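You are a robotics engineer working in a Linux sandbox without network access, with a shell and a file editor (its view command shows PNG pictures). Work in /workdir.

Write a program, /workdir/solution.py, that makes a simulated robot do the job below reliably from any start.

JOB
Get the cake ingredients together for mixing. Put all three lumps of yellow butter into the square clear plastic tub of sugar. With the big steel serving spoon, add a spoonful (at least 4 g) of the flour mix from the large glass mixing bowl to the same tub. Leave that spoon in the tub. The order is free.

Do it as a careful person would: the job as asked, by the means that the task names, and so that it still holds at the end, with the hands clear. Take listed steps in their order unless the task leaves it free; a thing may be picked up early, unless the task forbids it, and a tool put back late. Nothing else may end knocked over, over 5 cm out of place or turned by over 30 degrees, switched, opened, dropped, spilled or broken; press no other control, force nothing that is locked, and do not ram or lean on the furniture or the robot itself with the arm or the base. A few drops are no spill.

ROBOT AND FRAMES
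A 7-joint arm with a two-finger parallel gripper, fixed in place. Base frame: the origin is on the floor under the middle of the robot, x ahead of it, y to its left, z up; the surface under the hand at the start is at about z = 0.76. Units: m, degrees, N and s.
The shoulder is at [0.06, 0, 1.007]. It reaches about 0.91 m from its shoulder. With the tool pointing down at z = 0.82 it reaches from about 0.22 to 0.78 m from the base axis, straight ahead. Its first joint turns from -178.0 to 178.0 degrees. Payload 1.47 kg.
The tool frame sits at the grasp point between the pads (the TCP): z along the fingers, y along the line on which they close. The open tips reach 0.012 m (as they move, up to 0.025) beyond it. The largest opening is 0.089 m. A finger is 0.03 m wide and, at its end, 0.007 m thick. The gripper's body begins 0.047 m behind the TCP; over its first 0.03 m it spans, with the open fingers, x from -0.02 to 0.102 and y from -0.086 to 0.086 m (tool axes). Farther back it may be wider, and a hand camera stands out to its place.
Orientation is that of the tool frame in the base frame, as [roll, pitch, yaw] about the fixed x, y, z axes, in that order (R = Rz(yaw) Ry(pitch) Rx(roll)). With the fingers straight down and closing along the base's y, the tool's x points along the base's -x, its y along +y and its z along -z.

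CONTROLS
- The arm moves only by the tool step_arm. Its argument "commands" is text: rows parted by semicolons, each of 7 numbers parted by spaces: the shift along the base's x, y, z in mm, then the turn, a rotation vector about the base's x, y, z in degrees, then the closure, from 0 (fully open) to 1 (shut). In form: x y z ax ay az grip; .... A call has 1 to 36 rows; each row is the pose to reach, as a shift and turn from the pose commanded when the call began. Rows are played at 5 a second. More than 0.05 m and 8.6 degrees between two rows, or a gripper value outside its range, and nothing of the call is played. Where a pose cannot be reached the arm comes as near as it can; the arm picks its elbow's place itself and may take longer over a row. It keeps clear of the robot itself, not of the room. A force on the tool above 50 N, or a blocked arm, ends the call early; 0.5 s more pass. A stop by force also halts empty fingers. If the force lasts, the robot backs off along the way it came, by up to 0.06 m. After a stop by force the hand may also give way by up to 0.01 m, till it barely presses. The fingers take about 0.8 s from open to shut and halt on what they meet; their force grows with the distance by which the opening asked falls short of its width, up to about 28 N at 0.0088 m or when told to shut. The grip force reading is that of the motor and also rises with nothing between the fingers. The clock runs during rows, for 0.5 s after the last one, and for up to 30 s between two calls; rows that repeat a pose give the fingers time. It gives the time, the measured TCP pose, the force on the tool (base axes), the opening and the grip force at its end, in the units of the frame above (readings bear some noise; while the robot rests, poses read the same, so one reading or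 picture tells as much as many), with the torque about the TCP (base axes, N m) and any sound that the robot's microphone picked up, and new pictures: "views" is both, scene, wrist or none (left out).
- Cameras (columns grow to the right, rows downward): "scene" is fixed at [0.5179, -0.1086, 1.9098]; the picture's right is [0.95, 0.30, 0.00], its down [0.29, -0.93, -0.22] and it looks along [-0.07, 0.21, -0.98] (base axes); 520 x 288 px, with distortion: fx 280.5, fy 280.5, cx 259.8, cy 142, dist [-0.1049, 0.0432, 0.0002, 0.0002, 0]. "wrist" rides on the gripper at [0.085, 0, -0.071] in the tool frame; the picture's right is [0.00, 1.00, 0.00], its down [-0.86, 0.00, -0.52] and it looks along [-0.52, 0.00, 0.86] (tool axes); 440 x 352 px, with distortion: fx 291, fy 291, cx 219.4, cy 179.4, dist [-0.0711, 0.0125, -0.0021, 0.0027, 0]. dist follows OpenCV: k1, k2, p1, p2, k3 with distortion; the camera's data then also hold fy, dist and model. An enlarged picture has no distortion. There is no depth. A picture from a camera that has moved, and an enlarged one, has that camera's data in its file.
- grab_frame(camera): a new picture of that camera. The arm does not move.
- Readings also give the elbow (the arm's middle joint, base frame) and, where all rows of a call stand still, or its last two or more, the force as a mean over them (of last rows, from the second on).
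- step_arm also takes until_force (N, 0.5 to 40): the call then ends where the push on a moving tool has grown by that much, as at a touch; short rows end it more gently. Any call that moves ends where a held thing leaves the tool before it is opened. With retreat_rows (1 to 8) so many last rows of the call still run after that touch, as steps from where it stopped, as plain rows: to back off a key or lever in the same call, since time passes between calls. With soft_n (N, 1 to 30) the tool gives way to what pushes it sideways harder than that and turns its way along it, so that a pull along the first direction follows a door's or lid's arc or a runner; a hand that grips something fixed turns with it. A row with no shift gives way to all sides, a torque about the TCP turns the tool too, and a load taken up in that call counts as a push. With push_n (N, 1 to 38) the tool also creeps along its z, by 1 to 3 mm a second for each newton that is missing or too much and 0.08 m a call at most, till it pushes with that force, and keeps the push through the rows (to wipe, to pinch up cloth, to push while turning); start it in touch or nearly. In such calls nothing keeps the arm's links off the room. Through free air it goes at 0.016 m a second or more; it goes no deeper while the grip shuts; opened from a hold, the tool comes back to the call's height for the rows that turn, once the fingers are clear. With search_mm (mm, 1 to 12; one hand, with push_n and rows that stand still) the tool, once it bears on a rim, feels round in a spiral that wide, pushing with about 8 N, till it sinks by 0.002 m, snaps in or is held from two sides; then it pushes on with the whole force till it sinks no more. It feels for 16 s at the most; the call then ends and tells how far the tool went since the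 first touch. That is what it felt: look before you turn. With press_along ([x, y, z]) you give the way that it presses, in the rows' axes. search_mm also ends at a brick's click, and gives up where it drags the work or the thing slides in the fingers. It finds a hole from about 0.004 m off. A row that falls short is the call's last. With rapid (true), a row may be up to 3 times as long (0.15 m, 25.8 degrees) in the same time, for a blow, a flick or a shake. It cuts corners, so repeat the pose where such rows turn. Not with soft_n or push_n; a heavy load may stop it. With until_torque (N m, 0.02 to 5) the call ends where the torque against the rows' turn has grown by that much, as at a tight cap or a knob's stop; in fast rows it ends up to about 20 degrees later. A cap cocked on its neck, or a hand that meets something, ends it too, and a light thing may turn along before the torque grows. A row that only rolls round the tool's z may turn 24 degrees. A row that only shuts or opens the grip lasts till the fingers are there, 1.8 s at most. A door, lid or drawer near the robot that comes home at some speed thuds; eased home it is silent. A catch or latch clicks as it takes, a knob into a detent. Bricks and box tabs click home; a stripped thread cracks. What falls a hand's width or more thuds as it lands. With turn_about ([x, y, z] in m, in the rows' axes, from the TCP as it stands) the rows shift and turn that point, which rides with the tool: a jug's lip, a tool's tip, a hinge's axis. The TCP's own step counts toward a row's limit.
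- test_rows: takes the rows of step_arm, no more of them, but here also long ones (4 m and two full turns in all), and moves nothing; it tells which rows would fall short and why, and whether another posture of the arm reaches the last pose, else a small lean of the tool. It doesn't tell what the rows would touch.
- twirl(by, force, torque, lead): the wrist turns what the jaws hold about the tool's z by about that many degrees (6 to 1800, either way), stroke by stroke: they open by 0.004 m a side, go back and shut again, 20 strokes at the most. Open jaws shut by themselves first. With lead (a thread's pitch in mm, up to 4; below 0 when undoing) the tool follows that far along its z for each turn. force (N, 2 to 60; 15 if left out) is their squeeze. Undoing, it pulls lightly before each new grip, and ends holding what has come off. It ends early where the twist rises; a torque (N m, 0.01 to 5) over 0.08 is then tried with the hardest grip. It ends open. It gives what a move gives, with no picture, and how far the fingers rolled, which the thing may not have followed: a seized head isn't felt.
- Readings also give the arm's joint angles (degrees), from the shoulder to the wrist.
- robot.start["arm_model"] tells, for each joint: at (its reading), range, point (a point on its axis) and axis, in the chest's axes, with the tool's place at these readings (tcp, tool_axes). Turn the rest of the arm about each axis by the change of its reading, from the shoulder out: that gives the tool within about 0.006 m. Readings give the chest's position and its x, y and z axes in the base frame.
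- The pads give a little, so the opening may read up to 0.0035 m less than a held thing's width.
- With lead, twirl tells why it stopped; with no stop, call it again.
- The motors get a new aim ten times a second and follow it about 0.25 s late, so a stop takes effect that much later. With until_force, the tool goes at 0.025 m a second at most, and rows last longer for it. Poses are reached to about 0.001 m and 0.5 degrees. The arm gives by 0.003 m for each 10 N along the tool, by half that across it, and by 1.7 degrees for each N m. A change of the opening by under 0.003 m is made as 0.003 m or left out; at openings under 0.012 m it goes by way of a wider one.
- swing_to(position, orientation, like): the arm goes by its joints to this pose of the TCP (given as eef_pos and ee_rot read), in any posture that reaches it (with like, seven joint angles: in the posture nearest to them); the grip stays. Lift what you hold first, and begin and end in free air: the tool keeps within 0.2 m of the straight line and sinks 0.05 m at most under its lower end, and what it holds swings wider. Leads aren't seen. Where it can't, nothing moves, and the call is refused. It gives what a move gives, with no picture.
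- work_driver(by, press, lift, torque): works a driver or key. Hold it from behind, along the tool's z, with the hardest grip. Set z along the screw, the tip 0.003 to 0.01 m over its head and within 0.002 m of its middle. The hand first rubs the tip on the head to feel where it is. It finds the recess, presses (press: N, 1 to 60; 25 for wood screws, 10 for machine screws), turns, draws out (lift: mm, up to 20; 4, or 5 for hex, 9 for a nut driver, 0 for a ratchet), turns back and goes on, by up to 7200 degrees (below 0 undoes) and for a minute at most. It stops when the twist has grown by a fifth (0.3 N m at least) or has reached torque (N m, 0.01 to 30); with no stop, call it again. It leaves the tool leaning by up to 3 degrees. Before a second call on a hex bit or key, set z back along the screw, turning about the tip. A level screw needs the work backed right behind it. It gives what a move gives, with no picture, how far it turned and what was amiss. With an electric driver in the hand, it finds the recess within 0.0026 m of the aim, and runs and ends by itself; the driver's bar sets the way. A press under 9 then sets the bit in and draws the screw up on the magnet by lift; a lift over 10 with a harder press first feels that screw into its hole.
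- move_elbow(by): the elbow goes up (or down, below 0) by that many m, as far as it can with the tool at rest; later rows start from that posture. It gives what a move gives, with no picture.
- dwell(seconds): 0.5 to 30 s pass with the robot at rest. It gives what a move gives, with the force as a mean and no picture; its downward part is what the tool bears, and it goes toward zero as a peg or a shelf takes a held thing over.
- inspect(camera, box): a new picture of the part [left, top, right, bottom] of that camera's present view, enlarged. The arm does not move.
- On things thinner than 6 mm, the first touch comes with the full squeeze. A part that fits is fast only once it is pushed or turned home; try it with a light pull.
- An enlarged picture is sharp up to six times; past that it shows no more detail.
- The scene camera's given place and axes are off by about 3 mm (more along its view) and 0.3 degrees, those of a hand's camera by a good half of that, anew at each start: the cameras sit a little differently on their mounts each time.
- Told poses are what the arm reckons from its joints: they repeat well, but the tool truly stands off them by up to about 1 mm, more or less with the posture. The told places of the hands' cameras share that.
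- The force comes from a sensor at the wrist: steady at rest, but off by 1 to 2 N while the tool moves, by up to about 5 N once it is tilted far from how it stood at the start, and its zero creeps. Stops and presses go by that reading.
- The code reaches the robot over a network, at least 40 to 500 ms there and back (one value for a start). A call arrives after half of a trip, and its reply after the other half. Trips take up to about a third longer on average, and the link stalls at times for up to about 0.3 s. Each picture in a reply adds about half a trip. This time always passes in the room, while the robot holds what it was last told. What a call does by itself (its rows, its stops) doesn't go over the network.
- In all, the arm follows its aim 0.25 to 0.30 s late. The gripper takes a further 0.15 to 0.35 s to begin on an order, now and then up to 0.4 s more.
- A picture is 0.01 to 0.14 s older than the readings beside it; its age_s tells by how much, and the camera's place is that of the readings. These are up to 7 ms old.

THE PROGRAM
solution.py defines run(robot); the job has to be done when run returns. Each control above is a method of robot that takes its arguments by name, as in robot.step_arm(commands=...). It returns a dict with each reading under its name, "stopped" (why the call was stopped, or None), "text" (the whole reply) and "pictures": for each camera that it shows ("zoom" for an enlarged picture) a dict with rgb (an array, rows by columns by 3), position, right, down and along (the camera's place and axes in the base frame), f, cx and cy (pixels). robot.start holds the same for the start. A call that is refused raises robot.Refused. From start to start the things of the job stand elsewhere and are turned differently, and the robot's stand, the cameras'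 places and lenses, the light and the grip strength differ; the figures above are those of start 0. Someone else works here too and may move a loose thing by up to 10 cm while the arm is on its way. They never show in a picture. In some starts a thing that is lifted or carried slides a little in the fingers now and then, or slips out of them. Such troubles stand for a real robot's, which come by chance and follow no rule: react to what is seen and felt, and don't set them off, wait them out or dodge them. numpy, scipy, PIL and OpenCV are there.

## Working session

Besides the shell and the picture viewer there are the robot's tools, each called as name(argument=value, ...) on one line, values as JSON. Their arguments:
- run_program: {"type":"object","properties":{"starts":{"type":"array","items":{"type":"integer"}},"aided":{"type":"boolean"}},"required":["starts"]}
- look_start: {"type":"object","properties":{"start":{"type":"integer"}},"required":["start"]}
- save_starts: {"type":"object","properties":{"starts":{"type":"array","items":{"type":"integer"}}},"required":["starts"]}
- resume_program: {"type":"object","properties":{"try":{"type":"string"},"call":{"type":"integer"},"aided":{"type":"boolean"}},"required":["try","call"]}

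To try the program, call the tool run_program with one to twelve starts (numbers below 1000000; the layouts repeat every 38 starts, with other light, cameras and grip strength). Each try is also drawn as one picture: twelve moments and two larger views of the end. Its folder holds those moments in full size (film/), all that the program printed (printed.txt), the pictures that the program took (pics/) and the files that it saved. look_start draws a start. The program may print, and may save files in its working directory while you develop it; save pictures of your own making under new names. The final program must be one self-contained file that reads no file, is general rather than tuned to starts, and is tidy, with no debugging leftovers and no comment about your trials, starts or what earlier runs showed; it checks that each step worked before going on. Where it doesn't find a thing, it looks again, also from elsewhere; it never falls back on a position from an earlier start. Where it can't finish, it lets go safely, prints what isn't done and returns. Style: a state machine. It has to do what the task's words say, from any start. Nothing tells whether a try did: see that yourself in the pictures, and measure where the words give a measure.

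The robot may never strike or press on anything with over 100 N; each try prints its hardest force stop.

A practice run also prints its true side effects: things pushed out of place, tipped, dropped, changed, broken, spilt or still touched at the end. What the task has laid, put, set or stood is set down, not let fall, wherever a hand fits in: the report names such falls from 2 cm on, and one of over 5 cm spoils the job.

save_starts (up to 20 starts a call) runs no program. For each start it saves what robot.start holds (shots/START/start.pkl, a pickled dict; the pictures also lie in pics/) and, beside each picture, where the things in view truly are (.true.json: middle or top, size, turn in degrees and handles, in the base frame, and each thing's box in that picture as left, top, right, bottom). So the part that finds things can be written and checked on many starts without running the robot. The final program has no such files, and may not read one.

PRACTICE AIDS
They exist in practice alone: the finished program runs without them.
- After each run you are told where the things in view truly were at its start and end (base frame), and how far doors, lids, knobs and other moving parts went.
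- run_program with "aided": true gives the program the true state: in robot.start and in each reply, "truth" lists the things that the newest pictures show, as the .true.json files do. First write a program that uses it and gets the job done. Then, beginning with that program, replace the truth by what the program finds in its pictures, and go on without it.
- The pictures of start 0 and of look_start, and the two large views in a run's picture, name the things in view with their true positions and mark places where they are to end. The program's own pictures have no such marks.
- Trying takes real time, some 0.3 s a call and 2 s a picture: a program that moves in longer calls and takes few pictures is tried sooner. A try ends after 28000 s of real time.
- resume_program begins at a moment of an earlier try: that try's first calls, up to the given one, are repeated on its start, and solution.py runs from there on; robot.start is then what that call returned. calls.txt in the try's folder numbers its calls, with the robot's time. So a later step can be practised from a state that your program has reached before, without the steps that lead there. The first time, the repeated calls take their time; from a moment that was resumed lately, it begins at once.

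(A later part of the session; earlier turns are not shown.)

```bash
cd /workdir; cat src/f_job.py
```

```text
# ---------------------------------------------------------------- the job


class Job:
    """The state machine. Each state is a method that does one step, checks it and returns the next state."""

    MOST_TROUBLES = 16
    SQUEEZE = 8.0  # holds butter firmly and does not crush it
    SPOONFUL = 6.0  # g of flour that have to be weighed, so that at least 4 g are sure

    def __init__(self, robot):
        self.robot = robot
        self.arm = Arm(robot)
        self.model = self.arm.model
        self.scene = View(robot.start["pictures"]["scene"])
        self.work = self.model.azimuth(self.scene.at_level(self.scene.size / 2, TABLE))
        self.tub = self.bowl = self.spoon = self.lump = self.target = self.grip = None
        self.held = None  # points on the lump in the fingers, in tool axes
        self.hold = None  # how the spoon sits in the fingers
        self.butter = np.zeros((0, 3))
        self.false_lumps = []
        self.troubles = 0
        self.lumps_in = self.lumps_lost = 0
        self.flour_in = 0.0
        self.spoon_in = False

    def run(self):
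        state = self.survey
        while state:
            try:
                state = state()
            except (Trouble, self.robot.Refused) as trouble:
                print(f"{state.__name__}: {trouble}")
                self.troubles += 1
                if self.troubles < self.MOST_TROUBLES:
                    state = self.recover
                else:
                    state = self.give_up if self.troubles == self.MOST_TROUBLES else None
        self.report()

    def report(self):
        undone = [f"{LUMPS - self.lumps_in} of the lumps of butter"] * (self.lumps_in < LUMPS)
        undone += ["a spoonful of flour"] * (self.flour_in < self.SPOONFUL) + ["the spoon"] * (not self.spoon_in)
        if undone:
            print(f"Not done. Not known to be in the tub: {', '.join(undone)}.")
        else:
            print(f"Done: the butter, about {self.flour_in:.0f} g of flour and the spoon are in the tub.")

    # -------- looking round

    @property
    def wants_lump(self):
        return self.held is None and self.hold is None and self.lumps_in + self.lumps_lost < LUMPS

    def park(self, side):
        """Take the hand so far round from the work, out of the scene camera's way."""
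        azimuth = float(np.clip(self.work + side * (1 if self.work > -30 else -1), -130, 110))
        place = at_height(self.model.shoulder + 0.42 * toward(azimuth), TABLE + 0.34)
        self.arm.travel(Pose(place, azimuth, 10), TRAVEL + 0.04)
        self.arm.raise_elbow()

    def take_stock(self, camera):
        """Note where a new picture shows the tub, the bowl and the next lump; returns the next state, if it is clear."""
        view = self.arm.look(camera)
        if camera == "scene":
            self.scene = view
        lumps, tubs, bowls = likely_places(
            view, lambda place: camera == "scene" and self.model.hidden(self.arm.angles, view.eye, place))

        def closer(places, radius):
            views = (self.arm.enlarge(camera, view, place, radius) if camera == "scene" else view for place in places)
            return ((place, near) for place, near in zip(places, views) if near is not None)

        for place, near in closer(([self.tub.centre] if self.tub else []) + tubs[:5], 0.15):
            if tub := find_tub(near, place, 0.11):
                self.tub, self.butter = tub, butter_in(near, tub)
                break
        for place, near in closer(bowls[:5] if self.bowl is None else [], 0.18):
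            bowl, score = find_bowl(near, place, 0.06)
            if score + find_spoon(near, bowl)[1] > 0.9:
                self.bowl = bowl
                break
        lumps = [place for place in lumps if (self.tub is None or self.tub.outside_wall(place) > 0.015)
                 and all(level_gap(place, other) > 0.03 for other in self.false_lumps)]
        for place, near in closer(lumps[:5] if self.wants_lump and self.target is None else [], 0.07):
            if any(level_gap(one.centre, place) < 0.03 for one in find_lumps(near)):
                self.target = place
                break
        return self.next_step()

    def next_step(self):
        if self.tub is None:
            return None
        if self.held is not None:
            return self.carry_lump
        if self.wants_lump:
            return None if self.target is None else self.size_up_lump
        return None if self.bowl is None else self.size_up_spoon

    def survey(self):
        """With the arm aside, look over the table with the scene camera."""
        self.target = None
        self.park(-80)
        return self.take_stock("scene") or self.search

    def search(self):
        """Look again with the arm on the other side, then with the wrist camera from all over the table."""
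        self.park(80)
        if state := self.take_stock("scene"):
            return state
        for radius, turns in ((0.72, (60, 30, 0, -30, -60)), (0.42, (-50, 0, 50))):
            for turn in turns:
                place = at_height(self.model.shoulder + radius * toward(self.work + turn), TABLE)
                self.arm.travel(plan_overlook(self.model, place, 0.45), TRAVEL + 0.08)
                if state := self.take_stock("wrist"):
                    return state
        if self.tub and self.wants_lump:
            print("search: no more butter is to be seen on the table")
            self.lumps_lost = LUMPS - self.lumps_in
            return self.survey
        print(f"search: the {'bowl with the spoon' if self.tub else 'tub'} is not to be seen")
        return self.give_up

    # -------- the butter

    def size_up_lump(self):
        """Look at the lump from above and choose the grip."""
        self.arm.ask_gap(OPENING)
        self.arm.travel(plan_overlook(self.model, self.target, 0.32))
        view = self.arm.look("wrist")
        self.tub = find_tub(view, self.tub.centre, 0.02) or self.tub
        near = [one for one in find_lumps(view)
                if level_gap(one.centre, self.target) < 0.13 and self.tub.outside_wall(one.centre) > 0.01]
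        if not near:
            self.false_lumps.append(self.target)
            raise Trouble("no lump lies where one was expected")
        self.lump = min(near, key=lambda one: level_gap(one.centre, self.target)).lump()
        self.target = self.lump.centre
        self.grip = plan_lump_grip(self.model, self.lump, [self.scene, view], self.tub, self.bowl)
        return self.grip_lump

    def grip_lump(self):
        """Lower the open jaws round the lump, see that it is between them, and close them gently."""
        pose, width = self.grip
        self.arm.ask_gap(width + JAW_ROOM)
        self.arm.travel(pose.shifted(0.055 * UP))
        if not self.arm.feel(pose, 3.0):
            raise Trouble("the fingers met something on their way round the lump")
        if not shows_butter(self.arm.look("wrist"), self.lump):
            raise Trouble("the lump is not between the fingers")
        self.arm.close_gently(width + 0.005, self.SQUEEZE)
        self.held = pose.to_tool(self.lump.surface())
        self.arm.move(pose.shifted(0.008 * UP), speed=0.03)
        return self.carry_lump

    def keep_lump(self):
        """Make sure that the lump is still in the fingers, and take up any slack."""
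        if self.arm.squeeze < 0.8:
            raise Trouble("the lump has left the fingers")
        if self.arm.squeeze < 0.45 * self.SQUEEZE:
            self.arm.set_gap(self.arm.asked - Arm.LEAST_STEP)

    def carry_lump(self):
        """Bring the lump over the tub and find the tub from close by."""
        self.keep_lump()
        release = plan_release(self.model, self.tub, self.held, self.arm.gap, self.butter)
        self.arm.travel(replace(release, p=at_height(release.p, TRAVEL)))
        self.keep_lump()
        self.tub = find_tub(self.arm.look("wrist"), self.tub.centre, 0.12)
        return self.release_lump if self.tub else self.survey

    def release_lump(self):
        """Lower the lump into the tub as far as the hand fits, let go, and see that it lies there."""
        release = plan_release(self.model, self.tub, self.held, self.arm.gap, self.butter)
        self.arm.travel(replace(release, p=at_height(release.p, TUB_RIM + 0.05)), TUB_RIM + 0.06)
        self.arm.feel(release, 2.5)
        if self.arm.pose.to_base(self.held)[:, 2].min() > TUB_RIM - 0.012:
            raise Trouble("the lump met something before it was in the tub")
        self.arm.set_gap(self.arm.gap + RELEASE_ROOM)
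        self.held = None
        self.arm.move(replace(release, p=at_height(self.arm.pose.p, TRAVEL)), speed=0.08)
        if not len(butter_in(self.arm.look("wrist"), self.tub)):
            raise Trouble("no butter shows in the tub")
        self.lumps_in += 1
        return self.survey

    # -------- the flour and the spoon

    def size_up_spoon(self):
        """Look down on the bowl and find the spoon in it."""
        self.arm.ask_gap(OPENING)
        for distance, inward in ((0.3, -0.02), (0.36, 0.04)):
            self.arm.travel(plan_overlook(self.model, self.bowl - inward * toward(self.model.azimuth(self.bowl)), distance))
            view = self.arm.look("wrist")
            bowl, rim_score = find_bowl(view, self.bowl, 0.12)
            self.spoon, score = find_spoon(view, bowl)
            if rim_score > 0.25 and score > 0.42:
                self.bowl = bowl
                return self.grip_spoon
        self.bowl = None
        raise Trouble("the spoon is not to be seen in the bowl")

    def grip_spoon(self):
        """Take the handle by its edges, near the spoon's middle."""
        hold = plan_spoon_grip(self.model, self.spoon, self.tub, self.butter)
        pose = hold.pose(hold.station, self.spoon.point(hold.station), self.spoon.heading, self.spoon.tilt)
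        self.arm.ask_gap(SPOON_GAP)
        self.arm.travel(pose.backed(0.05))
        if not self.arm.feel(pose, 3.0):
            raise Trouble("the fingers met something on their way round the handle")
        self.arm.set_gap(0.0)
        self.hold = hold
        self.keep_spoon()
        self.arm.look("wrist")
        return self.scoop

    def keep_spoon(self):
        if not 0.004 < self.arm.gap < 0.018:
            raise Trouble("the handle is not in the fingers")

    def scoop(self):
        """Draw the buried head up through the flour, so that it comes out heaped."""
        self.arm.move(*plan_dig(self.arm.pose, self.hold.spoon(self.arm.pose).tilt), speed=0.025, turn_rate=12)
        self.keep_spoon()
        self.hold.pitch += SAG
        self.arm.look("wrist")
        return self.carry_spoon

    def carry_spoon(self):
        """Carry the spoon level to the tub and find the tub from close by."""
        heading = pouring_ways(self.model, self.tub, self.hold, self.butter)[0]
        over = pouring_poses(self.tub, self.hold, heading)[0].shifted(0.02 * UP - 0.04 * toward(heading))
        self.arm.travel(over, over.p[2], speed=0.08, turn_rate=20)
        self.keep_spoon()
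        tub = find_tub(self.arm.look("wrist"), self.tub.centre, 0.12)
        if tub is None:
            raise Trouble("the tub is not under the spoon")
        self.tub = tub
        return self.pour

    def pour(self):
        """Tip the flour off within the tub, and weigh how much has left the spoon."""
        poses = pouring_poses(self.tub, self.hold, self.tub.corner_near(self.arm.pose.heading))
        self.arm.move(poses[0], speed=0.04, turn_rate=18)
        full = self.arm.weigh()
        self.arm.move(*poses[1:], speed=0.04, turn_rate=18)
        self.arm.rest(1.0)
        self.arm.move(*poses[-2::-1], speed=0.06, turn_rate=25)
        self.keep_spoon()
        self.flour_in += max(full - self.arm.weigh(), 0)
        return self.leave_spoon

    def refill(self):
        """Push the empty spoon back into the flour."""
        poses = plan_plunge(self.bowl, self.hold, self.spoon.heading)
        self.arm.travel(poses[0], TRAVEL, speed=0.12, turn_rate=30)
        self.arm.move(poses[1], speed=0.06, turn_rate=20)
        self.arm.feel(poses[2], 6.0)
        self.keep_spoon()
        return self.scoop

    def leave_spoon(self):
        """Stand the spoon's tip on what is in the tub, lean the handle toward the rim and let go."""
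        heading = self.arm.pose.heading
        rest = plan_spoon_rest(self.model, self.tub, self.hold, heading)
        self.arm.move(*pouring_poses(self.tub, self.hold, heading)[1:-1], rest.shifted(0.055 * UP), speed=0.04, turn_rate=18)
        self.arm.feel(rest, 1.5)
        self.arm.feel(plan_spoon_lean(self.tub, self.hold, self.arm.pose), 1.5)
        self.arm.set_gap(SPOON_GAP)
        self.spoon, self.hold = self.hold.spoon(self.arm.pose), None
        pose = self.arm.pose
        self.arm.move(pose.backed(0.03).shifted(0.03 * UP), pose.backed(0.06).shifted(0.1 * UP), speed=0.06)
        return self.check

    def check(self):
        """With the hand clear, see that the spoon has stayed in the tub."""
        self.arm.ask_gap(OPENING)
        self.arm.travel(plan_overlook(self.model, self.tub.centre, 0.3), TRAVEL + 0.08)
        view = self.arm.look("wrist")
        self.arm.enlarge("wrist", view, self.tub.spot(0, 0, SUGAR + 0.04), 0.08)
        self.spoon_in = True
        return None

    # -------- when a step has failed

    def recover(self):
        """Go on from what the fingers hold now."""
        self.arm.rest(1.0)
        if self.hold is not None and self.arm.gap > 0.004:
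            return self.carry_spoon
        if self.held is not None and self.arm.squeeze > 0.8:
            return self.carry_lump
        if self.held is not None and self.tub and self.tub.outside_wall(self.arm.pose.p) < -0.01:
            self.lumps_lost += 1
        self.held = self.hold = None
        self.arm.set_gap(max(self.arm.gap + RELEASE_ROOM, SPOON_GAP))
        if self.arm.pose.p[2] < TRAVEL:
            self.arm.rise(0.07)
        return self.survey

    def give_up(self):
        """Put back whatever is held, and take the hand clear."""
        if self.held is not None:
            self.arm.travel(self.grip[0].shifted(0.055 * UP))
            self.arm.feel(self.grip[0], 2.5)
        elif self.hold is not None:
            self.refill()
        self.arm.set_gap(max(self.arm.gap + RELEASE_ROOM, SPOON_GAP))
        self.held = self.hold = None
        self.arm.rise(0.07)
        self.park(-80)
        return None


def run(robot):
    Job(robot).run()
```

```bash
cd /workdir; cat src/c_view.py src/d_find.py
```

```text
# ---------------------------------------------------------------- seeing


class View:
    """A picture together with its camera."""

    def __init__(self, picture):
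        self.rgb = picture["rgb"].astype(np.float32) / 255
        self.size = np.array(self.rgb.shape[1::-1])
        self.eye = np.array(picture["position"], float)
        self.axes = np.column_stack([picture["right"], picture["down"], picture["along"]])
        self.f = picture["f"]
        self.matrix = np.array([[self.f, 0, picture["cx"]], [0, picture.get("fy", self.f), picture["cy"]], [0, 0, 1]])
        self.dist = np.array(picture.get("dist", np.zeros(5)), float)

    def project(self, points):
        local = (points - self.eye) @ self.axes
        depth = np.maximum(local[..., 2], 1e-3)
        x, y = np.clip(local[..., 0] / depth, -1.5, 1.5), np.clip(local[..., 1] / depth, -1.5, 1.5)
        k1, k2, p1, p2, k3 = self.dist
        r2 = x * x + y * y
        gain = 1 + r2 * (k1 + r2 * (k2 + r2 * k3))
        bent = np.stack([x * gain + 2 * p1 * x * y + p2 * (r2 + 2 * x * x),
                         y * gain + 2 * p2 * x * y + p1 * (r2 + 2 * y * y)], -1)
        return bent * np.diag(self.matrix)[:2] + self.matrix[:2, 2]

    def rays(self, pixels):
        flat = cv2.undistortPoints(np.reshape(pixels, (-1, 1, 2)).astype(float), self.matrix, self.dist)[:, 0]
        return normalised(np.column_stack([flat, np.ones(len(flat))]) @ self.axes.T)

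    def at_level(self, pixel, z):
        ray = self.rays(pixel)[0]
        return self.eye + ray * (z - self.eye[2]) / min(ray[2], -1e-3)

    def contains(self, pixels, border=0):
        return ((pixels >= border) & (pixels <= self.size - 1 - border)).all(-1)

    def sample(self, image, points, outside=0.0):
        """Values of a one-channel image, of this picture's size, where it shows the points."""
        pixels = self.project(points)
        flat = pixels.reshape(-1, 2).T[::-1]
        return ndimage.map_coordinates(image, flat, np.float32, order=1, cval=outside).reshape(pixels.shape[:-1])

    def smooth(self, sigma=0.8):
        return cv2.GaussianBlur(self.rgb, (0, 0), sigma)


class Plan:
    """A square, level map round a centre, on to which pictures are laid."""

    def __init__(self, centre, radius, step):
        self.step = step
        ticks = np.arange(-round(radius / step), round(radius / step) + 1) * step
        x, y = np.meshgrid(ticks, ticks)
        self.points = at_height(centre, 0) + np.stack([x, y, np.zeros_like(x)], -1)

    def lay(self, view, image, z):
        pixels = view.project(self.points + z * UP).astype(np.float32)
        return cv2.remap(image.astype(np.float32), pixels, None, cv2.INTER_LINEAR)

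    def mean_over(self, image, offsets):
        """For each place, the mean of the map at these offsets from it."""
        cells = np.round(offsets[:, :2] / self.step).astype(int)
        half = np.abs(cells).max()
        kernel = np.zeros((2 * half + 1, 2 * half + 1), np.float32)
        np.add.at(kernel, (cells[:, 1] + half, cells[:, 0] + half), 1 / len(cells))
        return cv2.filter2D(image.astype(np.float32), -1, kernel, borderType=cv2.BORDER_CONSTANT)

    def peaks(self, score, spacing, least):
        """Row and column of the local maxima within reach, the highest first."""
        top = (score == ndimage.maximum_filter(score, int(2 * spacing / self.step))) & (score > least)
        top &= np.linalg.norm(self.points, axis=-1) < REACH
        return sorted(map(tuple, np.argwhere(top)), key=lambda cell: -score[cell])


def disc(radius):
    return cv2.getStructuringElement(cv2.MORPH_ELLIPSE, (2 * int(round(radius)) + 1,) * 2)


def rings(*radii):
    return np.vstack([radius * toward(np.arange(0, 360, 6)) for radius in radii])


def ramp(values, low, high):
    return np.clip((values - low) / (high - low), 0, 1).astype(np.float32)


def climb(score, first, steps):
    """The values near the first ones that give the highest score, and that score."""
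    simplex = np.vstack([np.zeros(len(first)), np.eye(len(first))])
    fit = minimize(lambda x: -score(first + x * steps), simplex[0], method="Nelder-Mead",
                   options={"initial_simplex": simplex, "xatol": 0.05, "fatol": 0.002})
    return first + fit.x * steps, -fit.fun


def hue(rgb):
    """From 0 for red to 1 for yellow; neither shade nor sheen changes it."""
    red, green, blue = np.moveaxis(rgb, -1, 0)
    return (green - blue) / np.maximum(red - blue, 0.02)


def wood_mask(rgb):
    red, blue, tone = rgb[..., 0], rgb[..., 2], hue(rgb)
    return (red - blue > 0.13 * red + 0.02) & (tone > 0.1) & (tone < 0.62) & (red > 0.2)


def yellowness(rgb):
    """How much yellower than the wood a pixel is: about 0.12 for butter, also where it is overexposed."""
    red, green, blue = np.moveaxis(rgb, -1, 0)
    wood = wood_mask(rgb) & (red < 0.98)
    table = np.median(hue(rgb)[wood]) if wood.mean() > 0.02 else 0.36
    pale = ((red > 0.92 * green) & (red > blue)) * ramp(blue / (green + 0.01), 0.3, 0.45)
    blown = ramp(np.minimum(red, green), 0.93, 0.98) * ramp(green - blue, 0.0, 0.04)
    return np.maximum(pale * (green - blue - table * (red - blue)) / (red + 0.1), 0.13 * blown).astype(np.float32)


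def butter_mask(rgb):
    """Pixels that are yellow, or so bright that no colour is left."""
    return (yellowness(rgb) > 0.05) | ((rgb[..., :2].min(-1) > 0.9) & (rgb[..., 1] > rgb[..., 2] - 0.01))


def greyness(rgb):
    """Near 1 for flour, sugar and steel; near 0 for wood and for dark or coloured things."""
    spread = (rgb.max(-1) - rgb.min(-1)) / (rgb.max(-1) + 0.02)
    return ramp(spread, 0.45, 0.25) * ramp(rgb.max(-1), 0.2, 0.3)


def likely_places(view, hidden):
    """Places in the scene picture that look like lumps, like the tub and like the bowl, the likeliest first."""
    plan = Plan(np.zeros(2), REACH + 0.1, 0.005)

    def ranked(score, z, spacing, least):
        places = [at_height(plan.points[cell], z) for cell in plan.peaks(score, spacing, least)]
        return [place for place in places if not hidden(place)]

    rgb = plan.lay(view, view.rgb, TABLE + 0.026)
    yellow, around = yellowness(rgb), rings(0.04, 0.048)
    wood = wood_mask(rgb) & (yellow < 0.06)
    wood_around = plan.mean_over(wood, around)
    core = cv2.blur(cv2.erode(rgb[..., 1], disc(1)), (3, 3))
    brighter = core * wood_around / (plan.mean_over(rgb[..., 1] * wood, around) + 0.01)
    lump = cv2.GaussianBlur(yellow, (0, 0), 1.4) - np.maximum(plan.mean_over(yellow, around), 0)
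    lump *= ramp(wood_around, 0.2, 0.8) * ramp(brighter, 1.0, 1.5)

    rgb = plan.lay(view, view.rgb, TABLE + 0.07)
    cool = ramp(rgb[..., 2] / (rgb[..., 0] + 0.02), 0.3, 0.9) * ramp(rgb[..., 2] / (rgb[..., 0] + 0.02), 1.4, 1.2)
    around = rings(0.1, 0.11)
    tub = plan.mean_over(cool, rings(0.015, 0.03, 0.045)) - plan.mean_over(cool, around)
    tub *= plan.mean_over(wood_mask(rgb), around) * plan.mean_over(greyness(rgb), rings(0.015, 0.03, 0.045))

    rgb = plan.lay(view, view.rgb, FLOUR)
    flour = greyness(rgb) * (rgb[..., 0] > 0.93 * rgb.max(-1))
    bowl = plan.mean_over(flour, rings(0.02, 0.04, 0.06, 0.075)) ** 2 - plan.mean_over(flour, rings(0.125, 0.14))
    return ranked(lump, TABLE + 0.024, 0.022, 0.03), ranked(tub, TUB_RIM, 0.07, 0.03), ranked(bowl, FLOUR, 0.1, 0.3)


def find_tub(view, near, radius):
    """The tub within the radius of a place, found by the outer edge of its pale rim; None if it is not there."""
    lip, half = TUB_RIM - 0.005, 0.0642
    rgb = view.smooth()
    blue = np.log(rgb[..., 2] + 0.1)
    coolness = np.log(rgb[..., 2] + 0.1) - np.log(rgb[..., 0] + 0.1)

    def share(values, band=0.0015):
        middle = np.array([values[0], values[1], values[3]])
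        on, out = (middle + Tub.outline(values[2], half + side * band) for side in (-1, 1))
        brighter = np.tanh((view.sample(blue, on, np.nan) - view.sample(blue, out, np.nan)) / 0.3)
        pale = ramp(np.abs(view.sample(coolness, on) - 0.03), 0.45, 0.25)
        return np.mean(np.nan_to_num(brighter * pale)) - ((values[3] - lip) / 0.03) ** 2

    plan = Plan(near, radius + 0.09, 0.002)
    laid, yaws = plan.lay(view, np.clip(blue, -1.2, 0) + np.clip(coolness, -0.6, 0.1), lip), np.arange(0, 90, 6)
    scores = np.array([plan.mean_over(laid, Tub.outline(yaw, half - 0.003))
                       - plan.mean_over(laid, Tub.outline(yaw, half + 0.003)) for yaw in yaws])
    within = np.linalg.norm((plan.points - near)[..., :2], axis=-1) < radius
    starts = [np.array([*plan.points[cell][:2], yaws[scores[(..., *cell)].argmax()], lip])
              for cell in plan.peaks(scores.max(0) * within, 0.008, 0.0)[:15]]
    if not starts:
        return None
    steps = np.array([0.002, 0.002, 3, 0.003])
    rough, _ = climb(lambda values: share(values, 0.003), max(starts, key=lambda values: share(values, 0.003)), steps)
    values, score = climb(share, rough, steps / 2)
    return Tub(at_height(values, TUB_RIM), wrap(values[2], 90)) if score > 0.42 else None


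def find_lumps(view, z=TABLE + 0.024):
    """Sightings of everything with a lump's colour, size and shape whose middle is at about this height."""
    rgb = view.smooth(0.7)
    yellow = yellowness(rgb)
    mask = ndimage.binary_fill_holes(ndimage.binary_opening(butter_mask(rgb), disc(1)))
    depth = ndimage.distance_transform_edt(mask)
    labels, _ = ndimage.label(mask)
    found = []
    for label, box in enumerate(ndimage.find_objects(labels), 1):
        blob = labels[box] == label
        corner = np.array([box[1].start, box[0].start])
        place = view.at_level(corner + np.array(blob.shape[::-1]) / 2, z)
        scale = view.f / ((place - view.eye) @ view.axes[:, 2])
        thickest = depth[box][blob].max()
        if not 0.011 < thickest / scale < 0.04:
            continue
        cores, count = ndimage.label(blob & (depth[box] > 0.7 * thickest))
        owner = cores[tuple(ndimage.distance_transform_edt(cores == 0, return_indices=True)[1])]
        for core in range(1, count + 1):
            part = np.pad(blob & (owner == core), 1).astype(np.uint8)
            part = cv2.morphologyEx(part, cv2.MORPH_OPEN, disc(0.4 * thickest))[1:-1, 1:-1] > 0
            pixels = np.argwhere(part)[:, ::-1] + corner
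            if not 0.0007 < len(pixels) / scale**2 < 0.0042 or np.mean(yellow[box][part] > 0.075) < 0.3:
                continue
            outline = cv2.convexHull(pixels.astype(np.int32))[:, 0]
            if len(pixels) > 0.85 * cv2.contourArea(outline):
                found.append(Sighting(view, outline, view.at_level(pixels.mean(0), z)))
    return found


@dataclass
class Sighting:
    """A lump's outline in one picture."""

    view: View
    outline: np.ndarray
    centre: np.ndarray

    def planes(self):
        """Outward normals of planes through the camera that touch the outline."""
        rays = self.view.rays(self.outline)
        middle = normalised(rays.mean(0))
        first = normalised(np.cross(middle, self.view.axes[:, 1]))
        sideways = toward(np.arange(0, 360, 12))[:, :2] @ np.array([first, np.cross(middle, first)])
        spread = (rays / (rays @ middle)[:, None]) @ sideways.T
        whole = self.view.contains(self.outline[spread.argmax(0)], border=2)
        return normalised(sideways - np.outer(spread.max(0) + 0.5 / self.view.f, middle))[whole]

    def lump(self):
        """The rounded block on the table that touches these planes; it is taken to be about as tall as long."""
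        normals = self.planes()

        def block(values):
            height = 1.08 * max(values[3:])
            return Lump(at_height(values, TABLE + height), 1000 * values[2], (*values[3:], height))

        def misses(values):
            guess = block(values)
            gaps = normals @ (guess.centre - self.view.eye) + guess.extent(normals)
            return 1000 * np.r_[gaps, 0.2 * (values[3:] - 0.021)]

        fits = [least_squares(misses, [*self.centre[:2], yaw / 1000, 0.023, 0.019], loss="soft_l1", x_scale=0.001)
                for yaw in (0, 45, 90, 135)]
        return block(min(fits, key=lambda fit: fit.cost).x)


def find_bowl(view, near, radius):
    """The likeliest middle of the glass bowl's rim within the radius of a place, and how well it fits."""
    rgb = view.smooth()
    blue = np.log(rgb[..., 2] + 0.1)

    def share(values, band):
        on, out = (values + rings(BOWL_RADIUS + side * band) for side in (-1, 1))
        step = view.sample(blue, on, np.nan) - view.sample(blue, out, np.nan)
        return np.mean(np.nan_to_num(np.tanh(step / 0.15))) - ((values[2] - BOWL_RIM) / 0.03) ** 2

    plan = Plan(near, radius + 0.12, 0.002)
    laid = plan.lay(view, np.clip(blue, -1.2, 0), BOWL_RIM)
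    scores = plan.mean_over(laid, rings(BOWL_RADIUS - 0.003)) - plan.mean_over(laid, rings(BOWL_RADIUS + 0.003))
    within = np.linalg.norm((plan.points - near)[..., :2], axis=-1) < radius
    starts = [at_height(plan.points[cell], BOWL_RIM) for cell in plan.peaks(scores * within, 0.006, 0.0)[:15]]
    rough = max(starts + [at_height(near, BOWL_RIM)], key=lambda values: share(values, 0.003))
    values, score = climb(lambda values: share(values, 0.002), rough, np.full(3, 0.002))
    return at_height(values, BOWL_RIM), score


class Handle:
    """Tells how well the spoon's handle, a pale strip that widens toward its end, fits a picture."""

    STATIONS = np.arange(-0.03, 0.115, 0.005)

    def __init__(self, view):
        self.view = view
        self.blue = np.log(view.smooth(0.7)[..., 2] + 0.1)

    def shade(self, points):
        return self.view.sample(self.blue, points, np.nan)

    def sides(self, spoon, stations=STATIONS, shifts=np.zeros(3)):
        """How much paler it is than what lies on both sides; one value for each shift of the spoon."""
        half = spoon.half_width(stations)
        across = np.vstack([np.outer([-0.6, -0.3, 0, 0.3, 0.6], half), half + 0.0012, -half - 0.0012])
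        shades = self.shade(shifts[..., None, None, :] + spoon.point(stations, across))
        steps = shades[..., :5, :].mean(-2, keepdims=True) - shades[..., 5:, :]
        return np.nan_to_num(np.tanh(steps / 0.3)).mean((-2, -1))

    def match(self, spoon):
        across = np.array([[-0.003], [0], [0.003]])
        before, beyond = (self.shade(spoon.point(spoon.END - 0.001 + side * np.arange(0.001, 0.008, 0.001), across))
                          for side in (-1, 1))
        return 0.8 * self.sides(spoon) + 0.2 * np.nan_to_num(np.tanh((before.mean() - beyond.mean()) / 0.6))


def find_spoon(view, bowl):
    """The likeliest spoon that stands in the bowl with its handle on the rim, and how well it fits."""
    handle = Handle(view)

    def resting(values):
        return Spoon.resting(bowl, *values)

    guesses = []
    for heading in range(0, 360, 3):
        offsets = np.arange(-0.03, 0.031, 0.002)
        scores = handle.sides(resting((heading, 0, 0.07)), handle.STATIONS[:-4:2], np.outer(offsets, toward(heading + 90)))
        guesses.append((scores.max(), heading, offsets[scores.argmax()]))
    starts = [np.array([heading, offset, station]) for _, heading, offset in sorted(guesses)[-4:]
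              for station in np.arange(0.02, 0.105, 0.004)]
    first = max(starts, key=lambda values: handle.match(resting(values)))
    values, score = climb(lambda values: handle.match(resting(values)), first, np.array([2, 0.002, 0.003]))
    return resting(values), score


def shows_butter(view, lump):
    """Whether the picture shows butter where the lump should be."""
    core = lump.centre + 0.55 * (lump.surface() - lump.centre)
    return view.sample(butter_mask(view.smooth()).astype(np.float32), core).mean() > 0.8


def butter_in(view, tub):
    """Places on the tub's floor that the picture shows covered with butter, one for each 0.25 square cm."""
    places = tub.spot(0, 0, SUGAR + 0.028) + grid(*[np.arange(-0.07, 0.071, 0.005)] * 2, [0])
    places = places[tub.outside_wall(places) < 0.004]
    return places[view.sample(yellowness(view.smooth(1.5)), places) > 0.06]


def clutter(view, but_for=None):
    """Where the picture shows anything but smooth wood and the one given lump, with a margin."""
    rgb = view.smooth()
    logs = np.log(rgb + 0.1)
    edges = np.hypot(cv2.Sobel(logs, -1, 1, 0), cv2.Sobel(logs, -1, 0, 1)).max(-1) / 8
    taken = (~wood_mask(rgb) | (edges > 0.07) | (yellowness(rgb) > 0.06)).astype(np.uint8)
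    margin = 0.005 * view.f / (view.eye[2] - TABLE)
    if but_for is not None:
        outline = cv2.convexHull(view.project(but_for.surface()).astype(np.int32))
        cv2.fillConvexPoly(taken, outline, 0)
        cv2.polylines(taken, [outline], True, 0, int(2 * margin) + 4)
    return cv2.dilate(cv2.morphologyEx(taken, cv2.MORPH_CLOSE, disc(2 * margin)), disc(margin)).astype(np.float32)
```

```bash
cd /workdir; cat src/e_plan.py devsrc/shim.py build.sh tmp/ed.py tmp/show.py tmp/grips.py tmp/pre.py
```

```text
# ---------------------------------------------------------------- planning


def cheapest(options, feasible, what):
    """The first feasible option in the order of cost; options are (cost, option) pairs."""
    for _, option in sorted(options, key=lambda pair: pair[0]):
        if feasible(option):
            return option
    raise Trouble(f"no way was found to {what}")


def plan_overlook(model, target, distance):
    """A pose high above the table from which the wrist camera sees the target."""
    azimuth = model.azimuth(target)
    poses = [Pose.viewing(target, distance, azimuth, lean) for lean in (20, 5, 35, 50, 65)]
    return cheapest(enumerate(model.raised(pose, TRAVEL + 0.02) for pose in poses), model.reaches, "look there")


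def plan_lump_grip(model, lump, views, tub, bowl):
    """The grip across a narrow side of the lump that keeps the hand farthest from everything else."""
    masks = [(view, clutter(view, lump)) for view in views]
    lifts = np.outer(np.arange(0, 0.15, 0.02), UP)
    options = []
    for side, lean in grid(range(0, 360, 15), (-30, -15, 0, 15, 25, 35, 45, 55)):
        heading, skew = lump.yaw + side, wrap(side, 90)
        turn = abs(wrap(heading - model.azimuth(lump.centre)))
        width = 2 * lump.extent(toward(heading + 90))
        pose = Pose(lump.centre, heading, lean).backed(0.014)
        points = np.vstack([hand_points(width + JAW_ROOM), finger_points(width)])
        too_low = max(TABLE + 0.006 - pose.to_base(points)[:, 2].min(), 0)
        if turn > 150 or width > 0.064 or too_low > 0.009:
            continue
        pose = pose.shifted(too_low * UP)
        hand = pose.to_base(points)
        swept = (hand + lifts[:, None]).reshape(-1, 3)
        room = min(tub.clearance(swept).min(), 1.0 if bowl is None else bowl_clearance(bowl, swept).min())
        covered = np.array([view.sample(mask, swept, 1.0) for view, mask in masks])
        exposed = np.interp(swept[:, 2] - TABLE, (0.06, 0.14, 0.23, 0.26), (1, 0.5, 0.2, 0))
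        hidden = covered.min(0) * exposed
        cost = (2 * hidden.max() + 30 * hidden.mean() + 5 * (covered * exposed).mean() + 10 * ramp(room, 0.016, 0)
                + 60 * max(width - 0.042, 0) + abs(skew) / 25 + (lump.slant(toward(heading + 90)) / 10) ** 2
                + 100 * too_low + abs(lean - 10) / 60 + (turn / 130) ** 2)
        if room > 0.003:
            options.append((cost, (pose, width)))
    return cheapest(options, lambda option: model.reaches(option[0], option[0].shifted(0.08 * UP)), "grip the lump")


def lowest_clear(tub, points, margin):
    """How far points above the tub can go straight down before they come within the margin of its wall."""
    drops = np.arange(0, 0.25, 0.002)
    clear = tub.clearance(points - drops[:, None, None] * UP).min(-1) >= margin
    return drops[np.argmin(clear) - 1] if not clear.all() else drops[-1]


def plan_release(model, tub, held, gap, butter):
    """The pose that brings the held lump (points in tool axes) lowest over a free part of the tub's floor."""
    hand = hand_points(gap + RELEASE_ROOM)
    options = []
    for heading, (lean, distance) in itertools.product(tub.corners(), grid((-20, -10, 0, 10, 20), np.arange(-0.03, 0.031, 0.01))):
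        turn = abs(wrap(heading - model.azimuth(tub.centre)))
        if turn > 140:
            continue
        high = Pose.holding(held.mean(0), tub.spot(heading, distance, TRAVEL), heading, lean)
        lump = high.to_base(held)
        drop = min(lowest_clear(tub, high.to_base(hand), 0.004), lowest_clear(tub, lump, 0.004))
        fall = lump[:, 2].min() - drop - SUGAR
        crowd = np.sum(np.linalg.norm((butter - lump.mean(0))[:, :2], axis=1) < 0.028)
        cost = 100 * fall + 0.02 * crowd - 30 * abs(distance) + (turn / 200) ** 2
        if fall < 0.065:
            options.append((cost, high.shifted(-drop * UP)))
    return cheapest(options, lambda pose: model.reaches(pose, pose.shifted(0.1 * UP)), "lower the lump into the tub")


@dataclass
class SpoonHold:
    """How the spoon sits in the fingers: the station gripped, and by how much it is steeper than the tool leans."""

    station: float
    pitch: float

    def on_tool(self, station, across=0.0):
        tool = Pose(np.zeros(3), 0.0, 0.0)
        spoon = Spoon(np.zeros(3), 0.0, self.pitch)
        return tool.to_tool(spoon.point(station, across) - spoon.point(self.station)) + [0, 0, 0.012]

    def pose(self, station, place, heading, tilt):
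        """The tool pose that brings a station of the spoon to this place, with this heading and tilt."""
        return Pose.holding(self.on_tool(station), place, heading, tilt - self.pitch)

    def spoon(self, pose):
        return Spoon(pose.to_base(self.on_tool(0.0)), pose.heading, pose.lean + self.pitch)

    def outline(self):
        stations = np.arange(Spoon.TIP, Spoon.END, 0.005)
        return self.on_tool(stations, np.outer([-1, 0, 1], Spoon.half_width(stations))).reshape(-1, 3)


def plan_dig(grip, tilt):
    """Poses that draw the buried head up and out of the flour until the spoon is level."""
    return [Pose(grip.p + share * (0.03 * toward(grip.heading) + 0.042 * UP), grip.heading, grip.lean - share * tilt)
            for share in (1 / 3, 2 / 3, 1)]


def plan_plunge(bowl, hold, heading):
    """Poses that take the held spoon from above the bowl down along its own length, deep into the flour."""
    deep = Spoon.resting(bowl, heading, 0.0, 0.06)
    tip, along = deep.point(Spoon.TIP) + 0.008 * UP, deep.axes[:, 0]
    steps = ((0.06 * along + 0.09 * UP, LEVEL), (0.08 * along + 0.01 * UP, deep.tilt), (0 * along, deep.tilt))
    return [hold.pose(Spoon.TIP, tip + shift, heading, tilt) for shift, tilt in steps]


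def pouring_poses(tub, hold, heading):
    """From level over the tub to steep within it: the head sinks below the rim as it tilts."""
    steps = ((-0.042, 0.03, LEVEL), (-0.042, 0.0, 12), (-0.04, -0.02, 24), (-0.038, -0.04, 40), (-0.035, -0.055, 60))
    return [hold.pose(Spoon.TIP, tub.spot(heading, distance, TUB_RIM + height), heading, tilt)
            for distance, height, tilt in steps]


def pouring_ways(model, tub, hold, butter):
    """The corners of the tub over which the handle can point, the best first."""
    def cost(heading):
        crowd = np.sum(np.linalg.norm((butter - tub.spot(heading, -0.03, 0))[:, :2], axis=1) < 0.025)
        return 0.01 * crowd + abs(abs(wrap(heading - model.azimuth(tub.centre))) - 60) / 60

    return [heading for heading in sorted(tub.corners(), key=cost)
            if abs(wrap(heading - model.azimuth(tub.centre))) < 125 and model.reaches(*pouring_poses(tub, hold, heading))]


def plan_spoon_grip(model, spoon, tub, butter):
    """A grip near the spoon's middle, at a lean that leaves the way out of the flour and into the tub in reach."""
    def feasible(hold):
        grip = hold.pose(hold.station, spoon.point(hold.station), spoon.heading, spoon.tilt)
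        level = plan_dig(grip, spoon.tilt)[-1]
        return (model.reaches(grip, grip.backed(0.06), level)
                and pouring_ways(model, tub, replace(hold, pitch=hold.pitch + SAG), butter))

    return cheapest(enumerate(SpoonHold(0.008, pitch) for pitch in range(3, -18, -4)), feasible, "grip the spoon")


def plan_spoon_rest(model, tub, hold, heading):
    """The pose, as near as the hand allows to how the spoon will lie, that brings its tip down to the sugar."""
    hand, outline = hand_points(SPOON_GAP), hold.outline()
    options = []
    for distance, tilt in grid(np.arange(-0.052, -0.029, 0.004), range(40, 63, 2)):
        high = hold.pose(Spoon.TIP, tub.spot(heading, distance, TUB_RIM), heading, tilt)
        drop = min(lowest_clear(tub, high.to_base(hand), 0.004), lowest_clear(tub, high.to_base(outline), 0.0),
                   TUB_RIM - SUGAR + 0.005)
        low = high.shifted(-drop * UP)
        options.append((hold.spoon(low).centre[2] - drop, low))
    return cheapest(options, model.reaches, "stand the spoon in the tub")


def plan_spoon_lean(tub, hold, pose):
    """From a pose with the spoon's tip down, the one that leans it as far toward the rim as the hand allows."""
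    hand, outline, spoon = hand_points(SPOON_GAP), hold.outline(), hold.spoon(pose)
    for tilt in np.arange(spoon.tilt, 30, -1.0):
        lower = hold.pose(Spoon.TIP, spoon.point(Spoon.TIP), spoon.heading, tilt)
        upper = lower.to_base(outline[outline[:, 0] > -0.03])
        if tub.clearance(lower.to_base(hand)).min() < 0.003 or tub.clearance(upper).min() < 0.003:
            break
        pose = lower
    return pose


# ---- practice shim
import builtins, traceback, time as _time, functools
_log=open('log.txt','w')
def log(*a): builtins.print(*a,file=_log,flush=True)
def print(*a): log('!!',*a); builtins.print(*a)
np.set_printoptions(precision=3,suppress=True,linewidth=200)
class Spy:
    def __init__(s,robot): s.r=robot; s.n=0; s.start=robot.start; s.Refused=robot.Refused; s.truth=robot.start.get('truth')
    def __getattr__(s,name):
        def call(**kw):
            s.n+=1; r=getattr(s.r,name)(**kw)
            if 'eef_pos' in r and name!='grab_frame':
                ask=f" ask {(1-float(kw['commands'].split()[-1]))*OPENING:.4f}" if 'commands' in kw else ''
                log(f"  {s.n} {name} t{r['time']} p{r['eef_pos']} rot{r['ee_rot']} F{r.get('mean force',r['ft_force']) if name=='dwell' else r['ft_force']}{' M%s'%r['moment'] if name=='dwell' else ''} gap {r['finger_gap']} sq {r['grasp_force']}{ask} q{np.round(r['joint angles']).astype(int).tolist()}",(r['stopped'] or '').split(';')[0])
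            else: log(f"  {s.n} {name} {kw.get('camera','')}")
            for line in r['text'].split('\n'):
                if any(w in line for w in ('sound','short','thud','heard')): log('     >>',line)
            if r.get('truth') and r.get('pictures'):
                s.truth=r['truth']
                log('     T',' | '.join(f"{t['name'].split()[-1]} {t['centre']} y{t.get('yaw')} t{t.get('tilt')}" for t in r['truth'] if any(w in t['name'] for w in ('butter piece','plastic tub','serving spoon'))))
            return r
        return call
def _wrap(name,fn):
    @functools.wraps(fn)
    def state(self):
        log('STATE',name,'cpu %.1f'%_time.process_time())
        nxt=fn(self)
        log('   ->',{'survey':lambda:(self.tub,self.bowl,self.target,len(self.butter)),'size_up_lump':lambda:(self.lump,self.grip),'carry_lump':lambda:self.tub,'carry_spoon':lambda:(self.tub,self.hold),'scoop':lambda:self.hold,'size_up_spoon':lambda:(self.bowl,self.spoon),'grip_spoon':lambda:self.hold,'pour':lambda:self.flour_in}.get(name,lambda:'')())
        return nxt
    return state
for _n in 'survey search size_up_lump grip_lump carry_lump release_lump size_up_spoon grip_spoon scoop carry_spoon pour refill leave_spoon check recover give_up'.split():
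    if hasattr(Job,_n): setattr(Job,_n,_wrap(_n,getattr(Job,_n)))
def run(robot):
    try: Job(Spy(robot)).run()
    except Exception: traceback.print_exc(file=_log); _log.flush(); builtins.print('CRASH')
#!/bin/bash
# build.sh [dev files...]: core pieces, then any dev pieces
cd /workdir
cat src/*.py "$@" | python3 -c "import sys; print(sys.stdin.read().rstrip())" > solution.py
python3 -m py_compile solution.py && wc -l solution.py
def sub(path, old, new):
    s=open(path).read(); assert s.count(old)==1,(path,old,s.count(old)); open(path,'w').write(s.replace(old,new))
def between(path, a, b, new):
    s=open(path).read(); i=s.index(a); j=s.index(b,i) if b else len(s); open(path,'w').write(s[:i]+new+s[j:])
A,B,C,D,P,J=['/workdir/src/'+n for n in ('a_base.py','b_arm.py','c_view.py','d_find.py','e_plan.py','f_job.py')]
import sys,re
run=sys.argv[1]; a=int(sys.argv[2]) if len(sys.argv)>2 else 0; b=int(sys.argv[3]) if len(sys.argv)>3 else 10**9
n=0; last={}
for l in open(f'runs/{run}/log.txt'):
    l=l.rstrip()
    m=re.match(r'  (\d+) (\w+)',l)
    if m: n=int(m[1])
    if not a<=n<=b: continue
    if m and m[2] in('inspect',): continue
    if l.startswith('     T'):
        items=l[7:].split(' | '); new=[i for i in items if i not in last]; last.update({i:1 for i in items})
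        if new: print('     T',' | '.join(new))
        continue
    l=re.sub(r'np\.float64\((-?\d+\.?\d{0,3})\d*(e-\d+)?\)',r'\1',l).replace('array','').replace('step_arm ','').replace('centre=','').replace('heading','h')
    l=re.sub(r' cpu [\d.]+','',l); l=re.sub(r'(\.\d{3})\d+',r'\1',l)
    if '-q' not in sys.argv: l=re.sub(r' q\[.*?\]','',l)
    if l.strip()=='->': continue
    print(l[:230])
import re,glob,sys
for f in sorted(glob.glob(sys.argv[1]+'/log.txt')):
    print(f)
    st=None; seq=[]
    def flush():
        global seq
        if seq:
            k=next((i for i,x in enumerate(seq) if x[2]>0.35 or x[3]),len(seq))
            print('   ',f"[{seq[0][0]:.0f} {k}]",' '.join(f"{'|' if x[4] else ''}{x[0]:.1f}:{x[1]:.1f}/{x[2]}{x[3]}" for x in seq[max(k-1,0):][:22]))
        seq=[]
    for l in open(f):
        if l.startswith('STATE'):
            s=l.split()[1]
            if s not in('carry_lump','release_lump'): flush()
            st=s; first=True
        m=re.search(r'gap ([\d.]+) sq ([\d.]+) ask ([\d.]+)',l)
        if m and st in('grip_lump','carry_lump','release_lump') and float(m[3])<0.06:
            seq.append((float(m[3])*1000,float(m[1])*1000,float(m[2]),'*' if 'left the' in l else '',first and st!='grip_lump')); first=False
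import sys; sys.path.insert(0,'/workdir')
from dev import *
import time
exec(''.join(open(f).read() for f in sorted(glob.glob('/workdir/src/[a-e]_*.py'))))
np.set_printoptions(precision=3,suppress=True,linewidth=180)
def view_of(d):
    v=View.__new__(View); v.__dict__.update(d['view']); v.rgb=v.rgb.astype(np.float32)/255; return v
DATA={int(f.split('start')[1].split('/')[0]):pickle.load(open(f,'rb')) for f in sorted(glob.glob('/workdir/runs/0*/data.pkl'))}
DATA={k:d for k,d in DATA.items() if 'tub1' in d}
def tr(d,n): return [t for t in d['truth'] if n in t['name']]
def bgr(v): return np.ascontiguousarray((v.rgb[...,::-1]*255).astype(np.uint8))
```

```bash
cd /workdir; python3 tmp/grips.py 'runs/018*'; python3 tmp/grips.py 'runs/017*'; python3 tmp/grips.py 'runs/016*'
```

```text
runs/018_start10/log.txt
    [45 18] 36.2:36.4/0.1 35.7:36.1/0.7 32.8:34.4/5.1 31.6:34.4/7.3 31.6:34.4/7.5 |31.6:34.4/7.1 |31.6:34.4/6.9 31.6:34.4/6.6 45.4:45.6/0.2 45.4:45.6/0.0
    [47 13] 40.9:41.2/0.1 40.4:40.3/0.5 37.4:39.2/4.4 36.0:38.9/6.6* 34.0:38.1/11.7 35.5:38.4/7.3 35.5:38.4/7.1 |35.5:38.4/7.3 |35.5:38.4/7.3 35.5:38.4/7.1 49.4:49.6/0.0 49.4:49.6/0.0
    [42 14] 35.2:35.6/0.1 34.7:35.3/1.7 32.2:34.4/4.5 30.8:33.6/8.6 30.7:33.6/8.9 |30.7:33.6/8.7 |30.7:33.6/8.4 30.7:33.6/8.9 44.6:44.8/0.1 44.6:44.8/0.1
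runs/018_start3/log.txt
    [47 25] 34.7:34.7/0.1 34.2:34.4/1.9 31.7:33.2/4.4 30.3:32.9/5.9 30.3:32.9/6.4 |30.3:32.9/6.1 |30.3:32.9/6.2 30.3:32.9/6.0 43.9:43.7/0.1 43.9:43.7/0.1
    [46 13] 40.3:40.3/0.2 39.8:40.0/1.4 37.1:38.7/3.6 35.4:38.1/6.6* 33.4:38.1/9.3* 31.4:37.5/14.2* 29.4:35.3/13.9 27.4:34.7/18.4 25.4:33.2/20.5 23.4:31.9/22.4
    [49 14] 42.1:42.5/0.0 41.6:41.5/0.4 41.1:41.2/0.7 38.2:40.0/3.9 36.5:39.1/7.1 36.5:39.1/7.3 |36.5:39.1/7.2 |36.5:39.1/6.9 36.5:39.1/7.4 50.1:50.5/0.0 50.1:50.5/0.0
    [42 13] 35.9:36.3/0.1 35.4:35.3/0.5 32.4:34.1/3.8 30.7:33.5/5.9 30.7:33.5/5.5 |30.7:33.5/5.4 |30.7:33.5/6.1 30.7:33.5/6.2 44.5:44.0/0.1 44.5:44.0/0.0
runs/018_start5/log.txt
    [58 14] 51.2:51.3/0.2 50.7:50.3/0.5 47.7:48.3/4.0 46.1:47.6/7.1 46.2:47.6/6.6 |46.2:47.6/6.7 |46.2:47.6/6.7 46.2:47.6/7.0 58.6:58.5/0.0 58.6:58.5/0.0
    [47 14] 40.1:40.5/0.1 39.6:40.1/0.7 36.7:38.4/5.4 35.7:38.1/9.5 35.7:38.1/9.3 |35.7:35.7/0.1*
    [46 12] 41.0:41.1/0.0 40.5:40.5/0.5 37.5:38.8/5.1 36.4:38.4/8.2 36.4:38.4/7.7 |36.4:38.4/8.1 |36.4:38.4/7.9 36.4:38.4/7.0 49.4:49.6/0.1 49.4:49.6/0.0
    [45 10] 40.3:40.8/0.0 39.8:40.1/0.6 36.8:38.4/3.3 34.9:37.1/9.0 34.9:37.1/9.0 |34.9:36.4/5.0 |34.9:36.4/4.8 34.9:36.4/4.8 47.4:47.9/0.6 47.4:47.9/0.0
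runs/018_start6/log.txt
    [57 22] 46.7:46.7/0.0 46.2:45.9/0.7 43.3:44.3/2.6 41.2:41.6/2.3* 39.2:38.9/0.1 38.7:39.2/0.1 38.2:38.3/0.4 37.7:37.5/0.2 37.2:37.5/0.1 36.7:36.7/0.3 36.2:36.5/0.4 35.7:35.6/0.0 35.2:34.8/0.4 34.7:34.8/0.3 34.2:34.0/0.6 31.2:32.4/1.8 28.7:31.6/7.1 28.7:31.6/7.6 |28.7:31.3/6.4 |28.7:31.3/6.8 28.7:31.3/6.6 42.3:42.1/0.0
    [45 13] 38.6:38.9/0.0 38.1:38.1/1.2 35.4:37.3/4.2 33.9:36.5/8.3* 31.9:35.9/12.7 33.8:36.5/6.2* 31.8:35.9/12.0 33.4:36.5/8.4 33.4:36.5/8.4 |33.4:36.5/8.3 |33.4:36.5/8.7 33.4:36.5/8.3 47.5:47.5/0.0 47.5:47.5/0.0
    [42 12] 36.8:36.7/0.1 36.3:36.5/0.7 33.4:35.1/3.6 31.6:34.3/7.5 31.6:34.3/7.6 |31.6:34.3/7.4 |31.6:34.3/7.2 31.6:34.3/7.7 45.3:44.8/0.0 45.3:44.8/0.1
runs/018_start8/log.txt
    [48 27] 34.8:35.3/0.0 34.3:34.3/0.6 31.3:32.7/7.4 31.3:32.7/7.4 |31.3:32.7/7.1 |31.3:32.7/7.8 31.3:32.7/6.8 43.7:43.6/0.0 43.7:43.6/0.1
    [47 23] 36.1:36.3/0.1 35.6:36.0/0.4 35.1:35.6/2.0 32.7:34.3/4.9 31.4:34.0/8.1 31.4:34.0/8.8 |31.4:34.0/8.6 |31.4:34.0/8.5 31.4:34.0/8.3 45.0:45.2/0.0 45.0:45.2/0.0
    [51 20] 41.4:41.6/0.0 40.9:41.3/1.1 38.1:39.9/4.8 36.8:39.3/8.5 36.9:39.3/9.0 |36.9:39.3/9.2 |36.9:39.3/8.9 36.9:39.3/9.1 50.3:50.5/0.0 50.3:50.5/0.0
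runs/018_start9/log.txt
    [60 2] 59.7:60.1/0.1
    [60 13] 35.8:36.1/0.1 35.3:35.2/0.6 32.4:33.2/2.2 30.0:32.3/4.7 28.7:31.9/6.7 28.7:31.9/7.0 |28.7:31.9/6.9 |28.7:31.9/6.7 28.7:31.9/6.4 42.9:42.9/0.2 42.9:42.9/0.0
    [43 14] 36.1:36.3/0.1 35.6:36.1/0.9 32.8:34.8/4.0 31.2:34.1/7.0 31.2:34.3/7.4 |31.2:34.1/7.0 |31.2:34.1/6.9 31.2:34.1/7.2 45.1:45.5/0.1 45.1:45.5/0.2
    [42 12] 36.1:36.3/0.0 35.6:35.6/0.5 32.6:34.3/4.0 31.0:34.1/6.1 29.0:33.2/10.6 30.0:34.1/10.5* 28.0:33.2/11.1 26.0:31.7/13.4 24.0:29.9/14.9 22.0:29.3/14.4
    [56 13] 31.8:31.9/0.1 31.3:31.2/1.1 28.6:30.4/4.5 27.2:29.9/6.6* 25.2:29.7/8.6 23.2:29.3/13.9
    [56 14] 32.0:32.3/0.0 31.5:31.7/0.5 28.5:29.9/3.9 26.9:29.9/6.4 26.9:29.9/6.4 |26.9:29.9/6.0 |26.9:29.9/5.8 26.9:29.9/6.3 40.9:41.1/0.0 40.9:41.1/0.0
runs/017_start8/log.txt
runs/016_start8/log.txt
```

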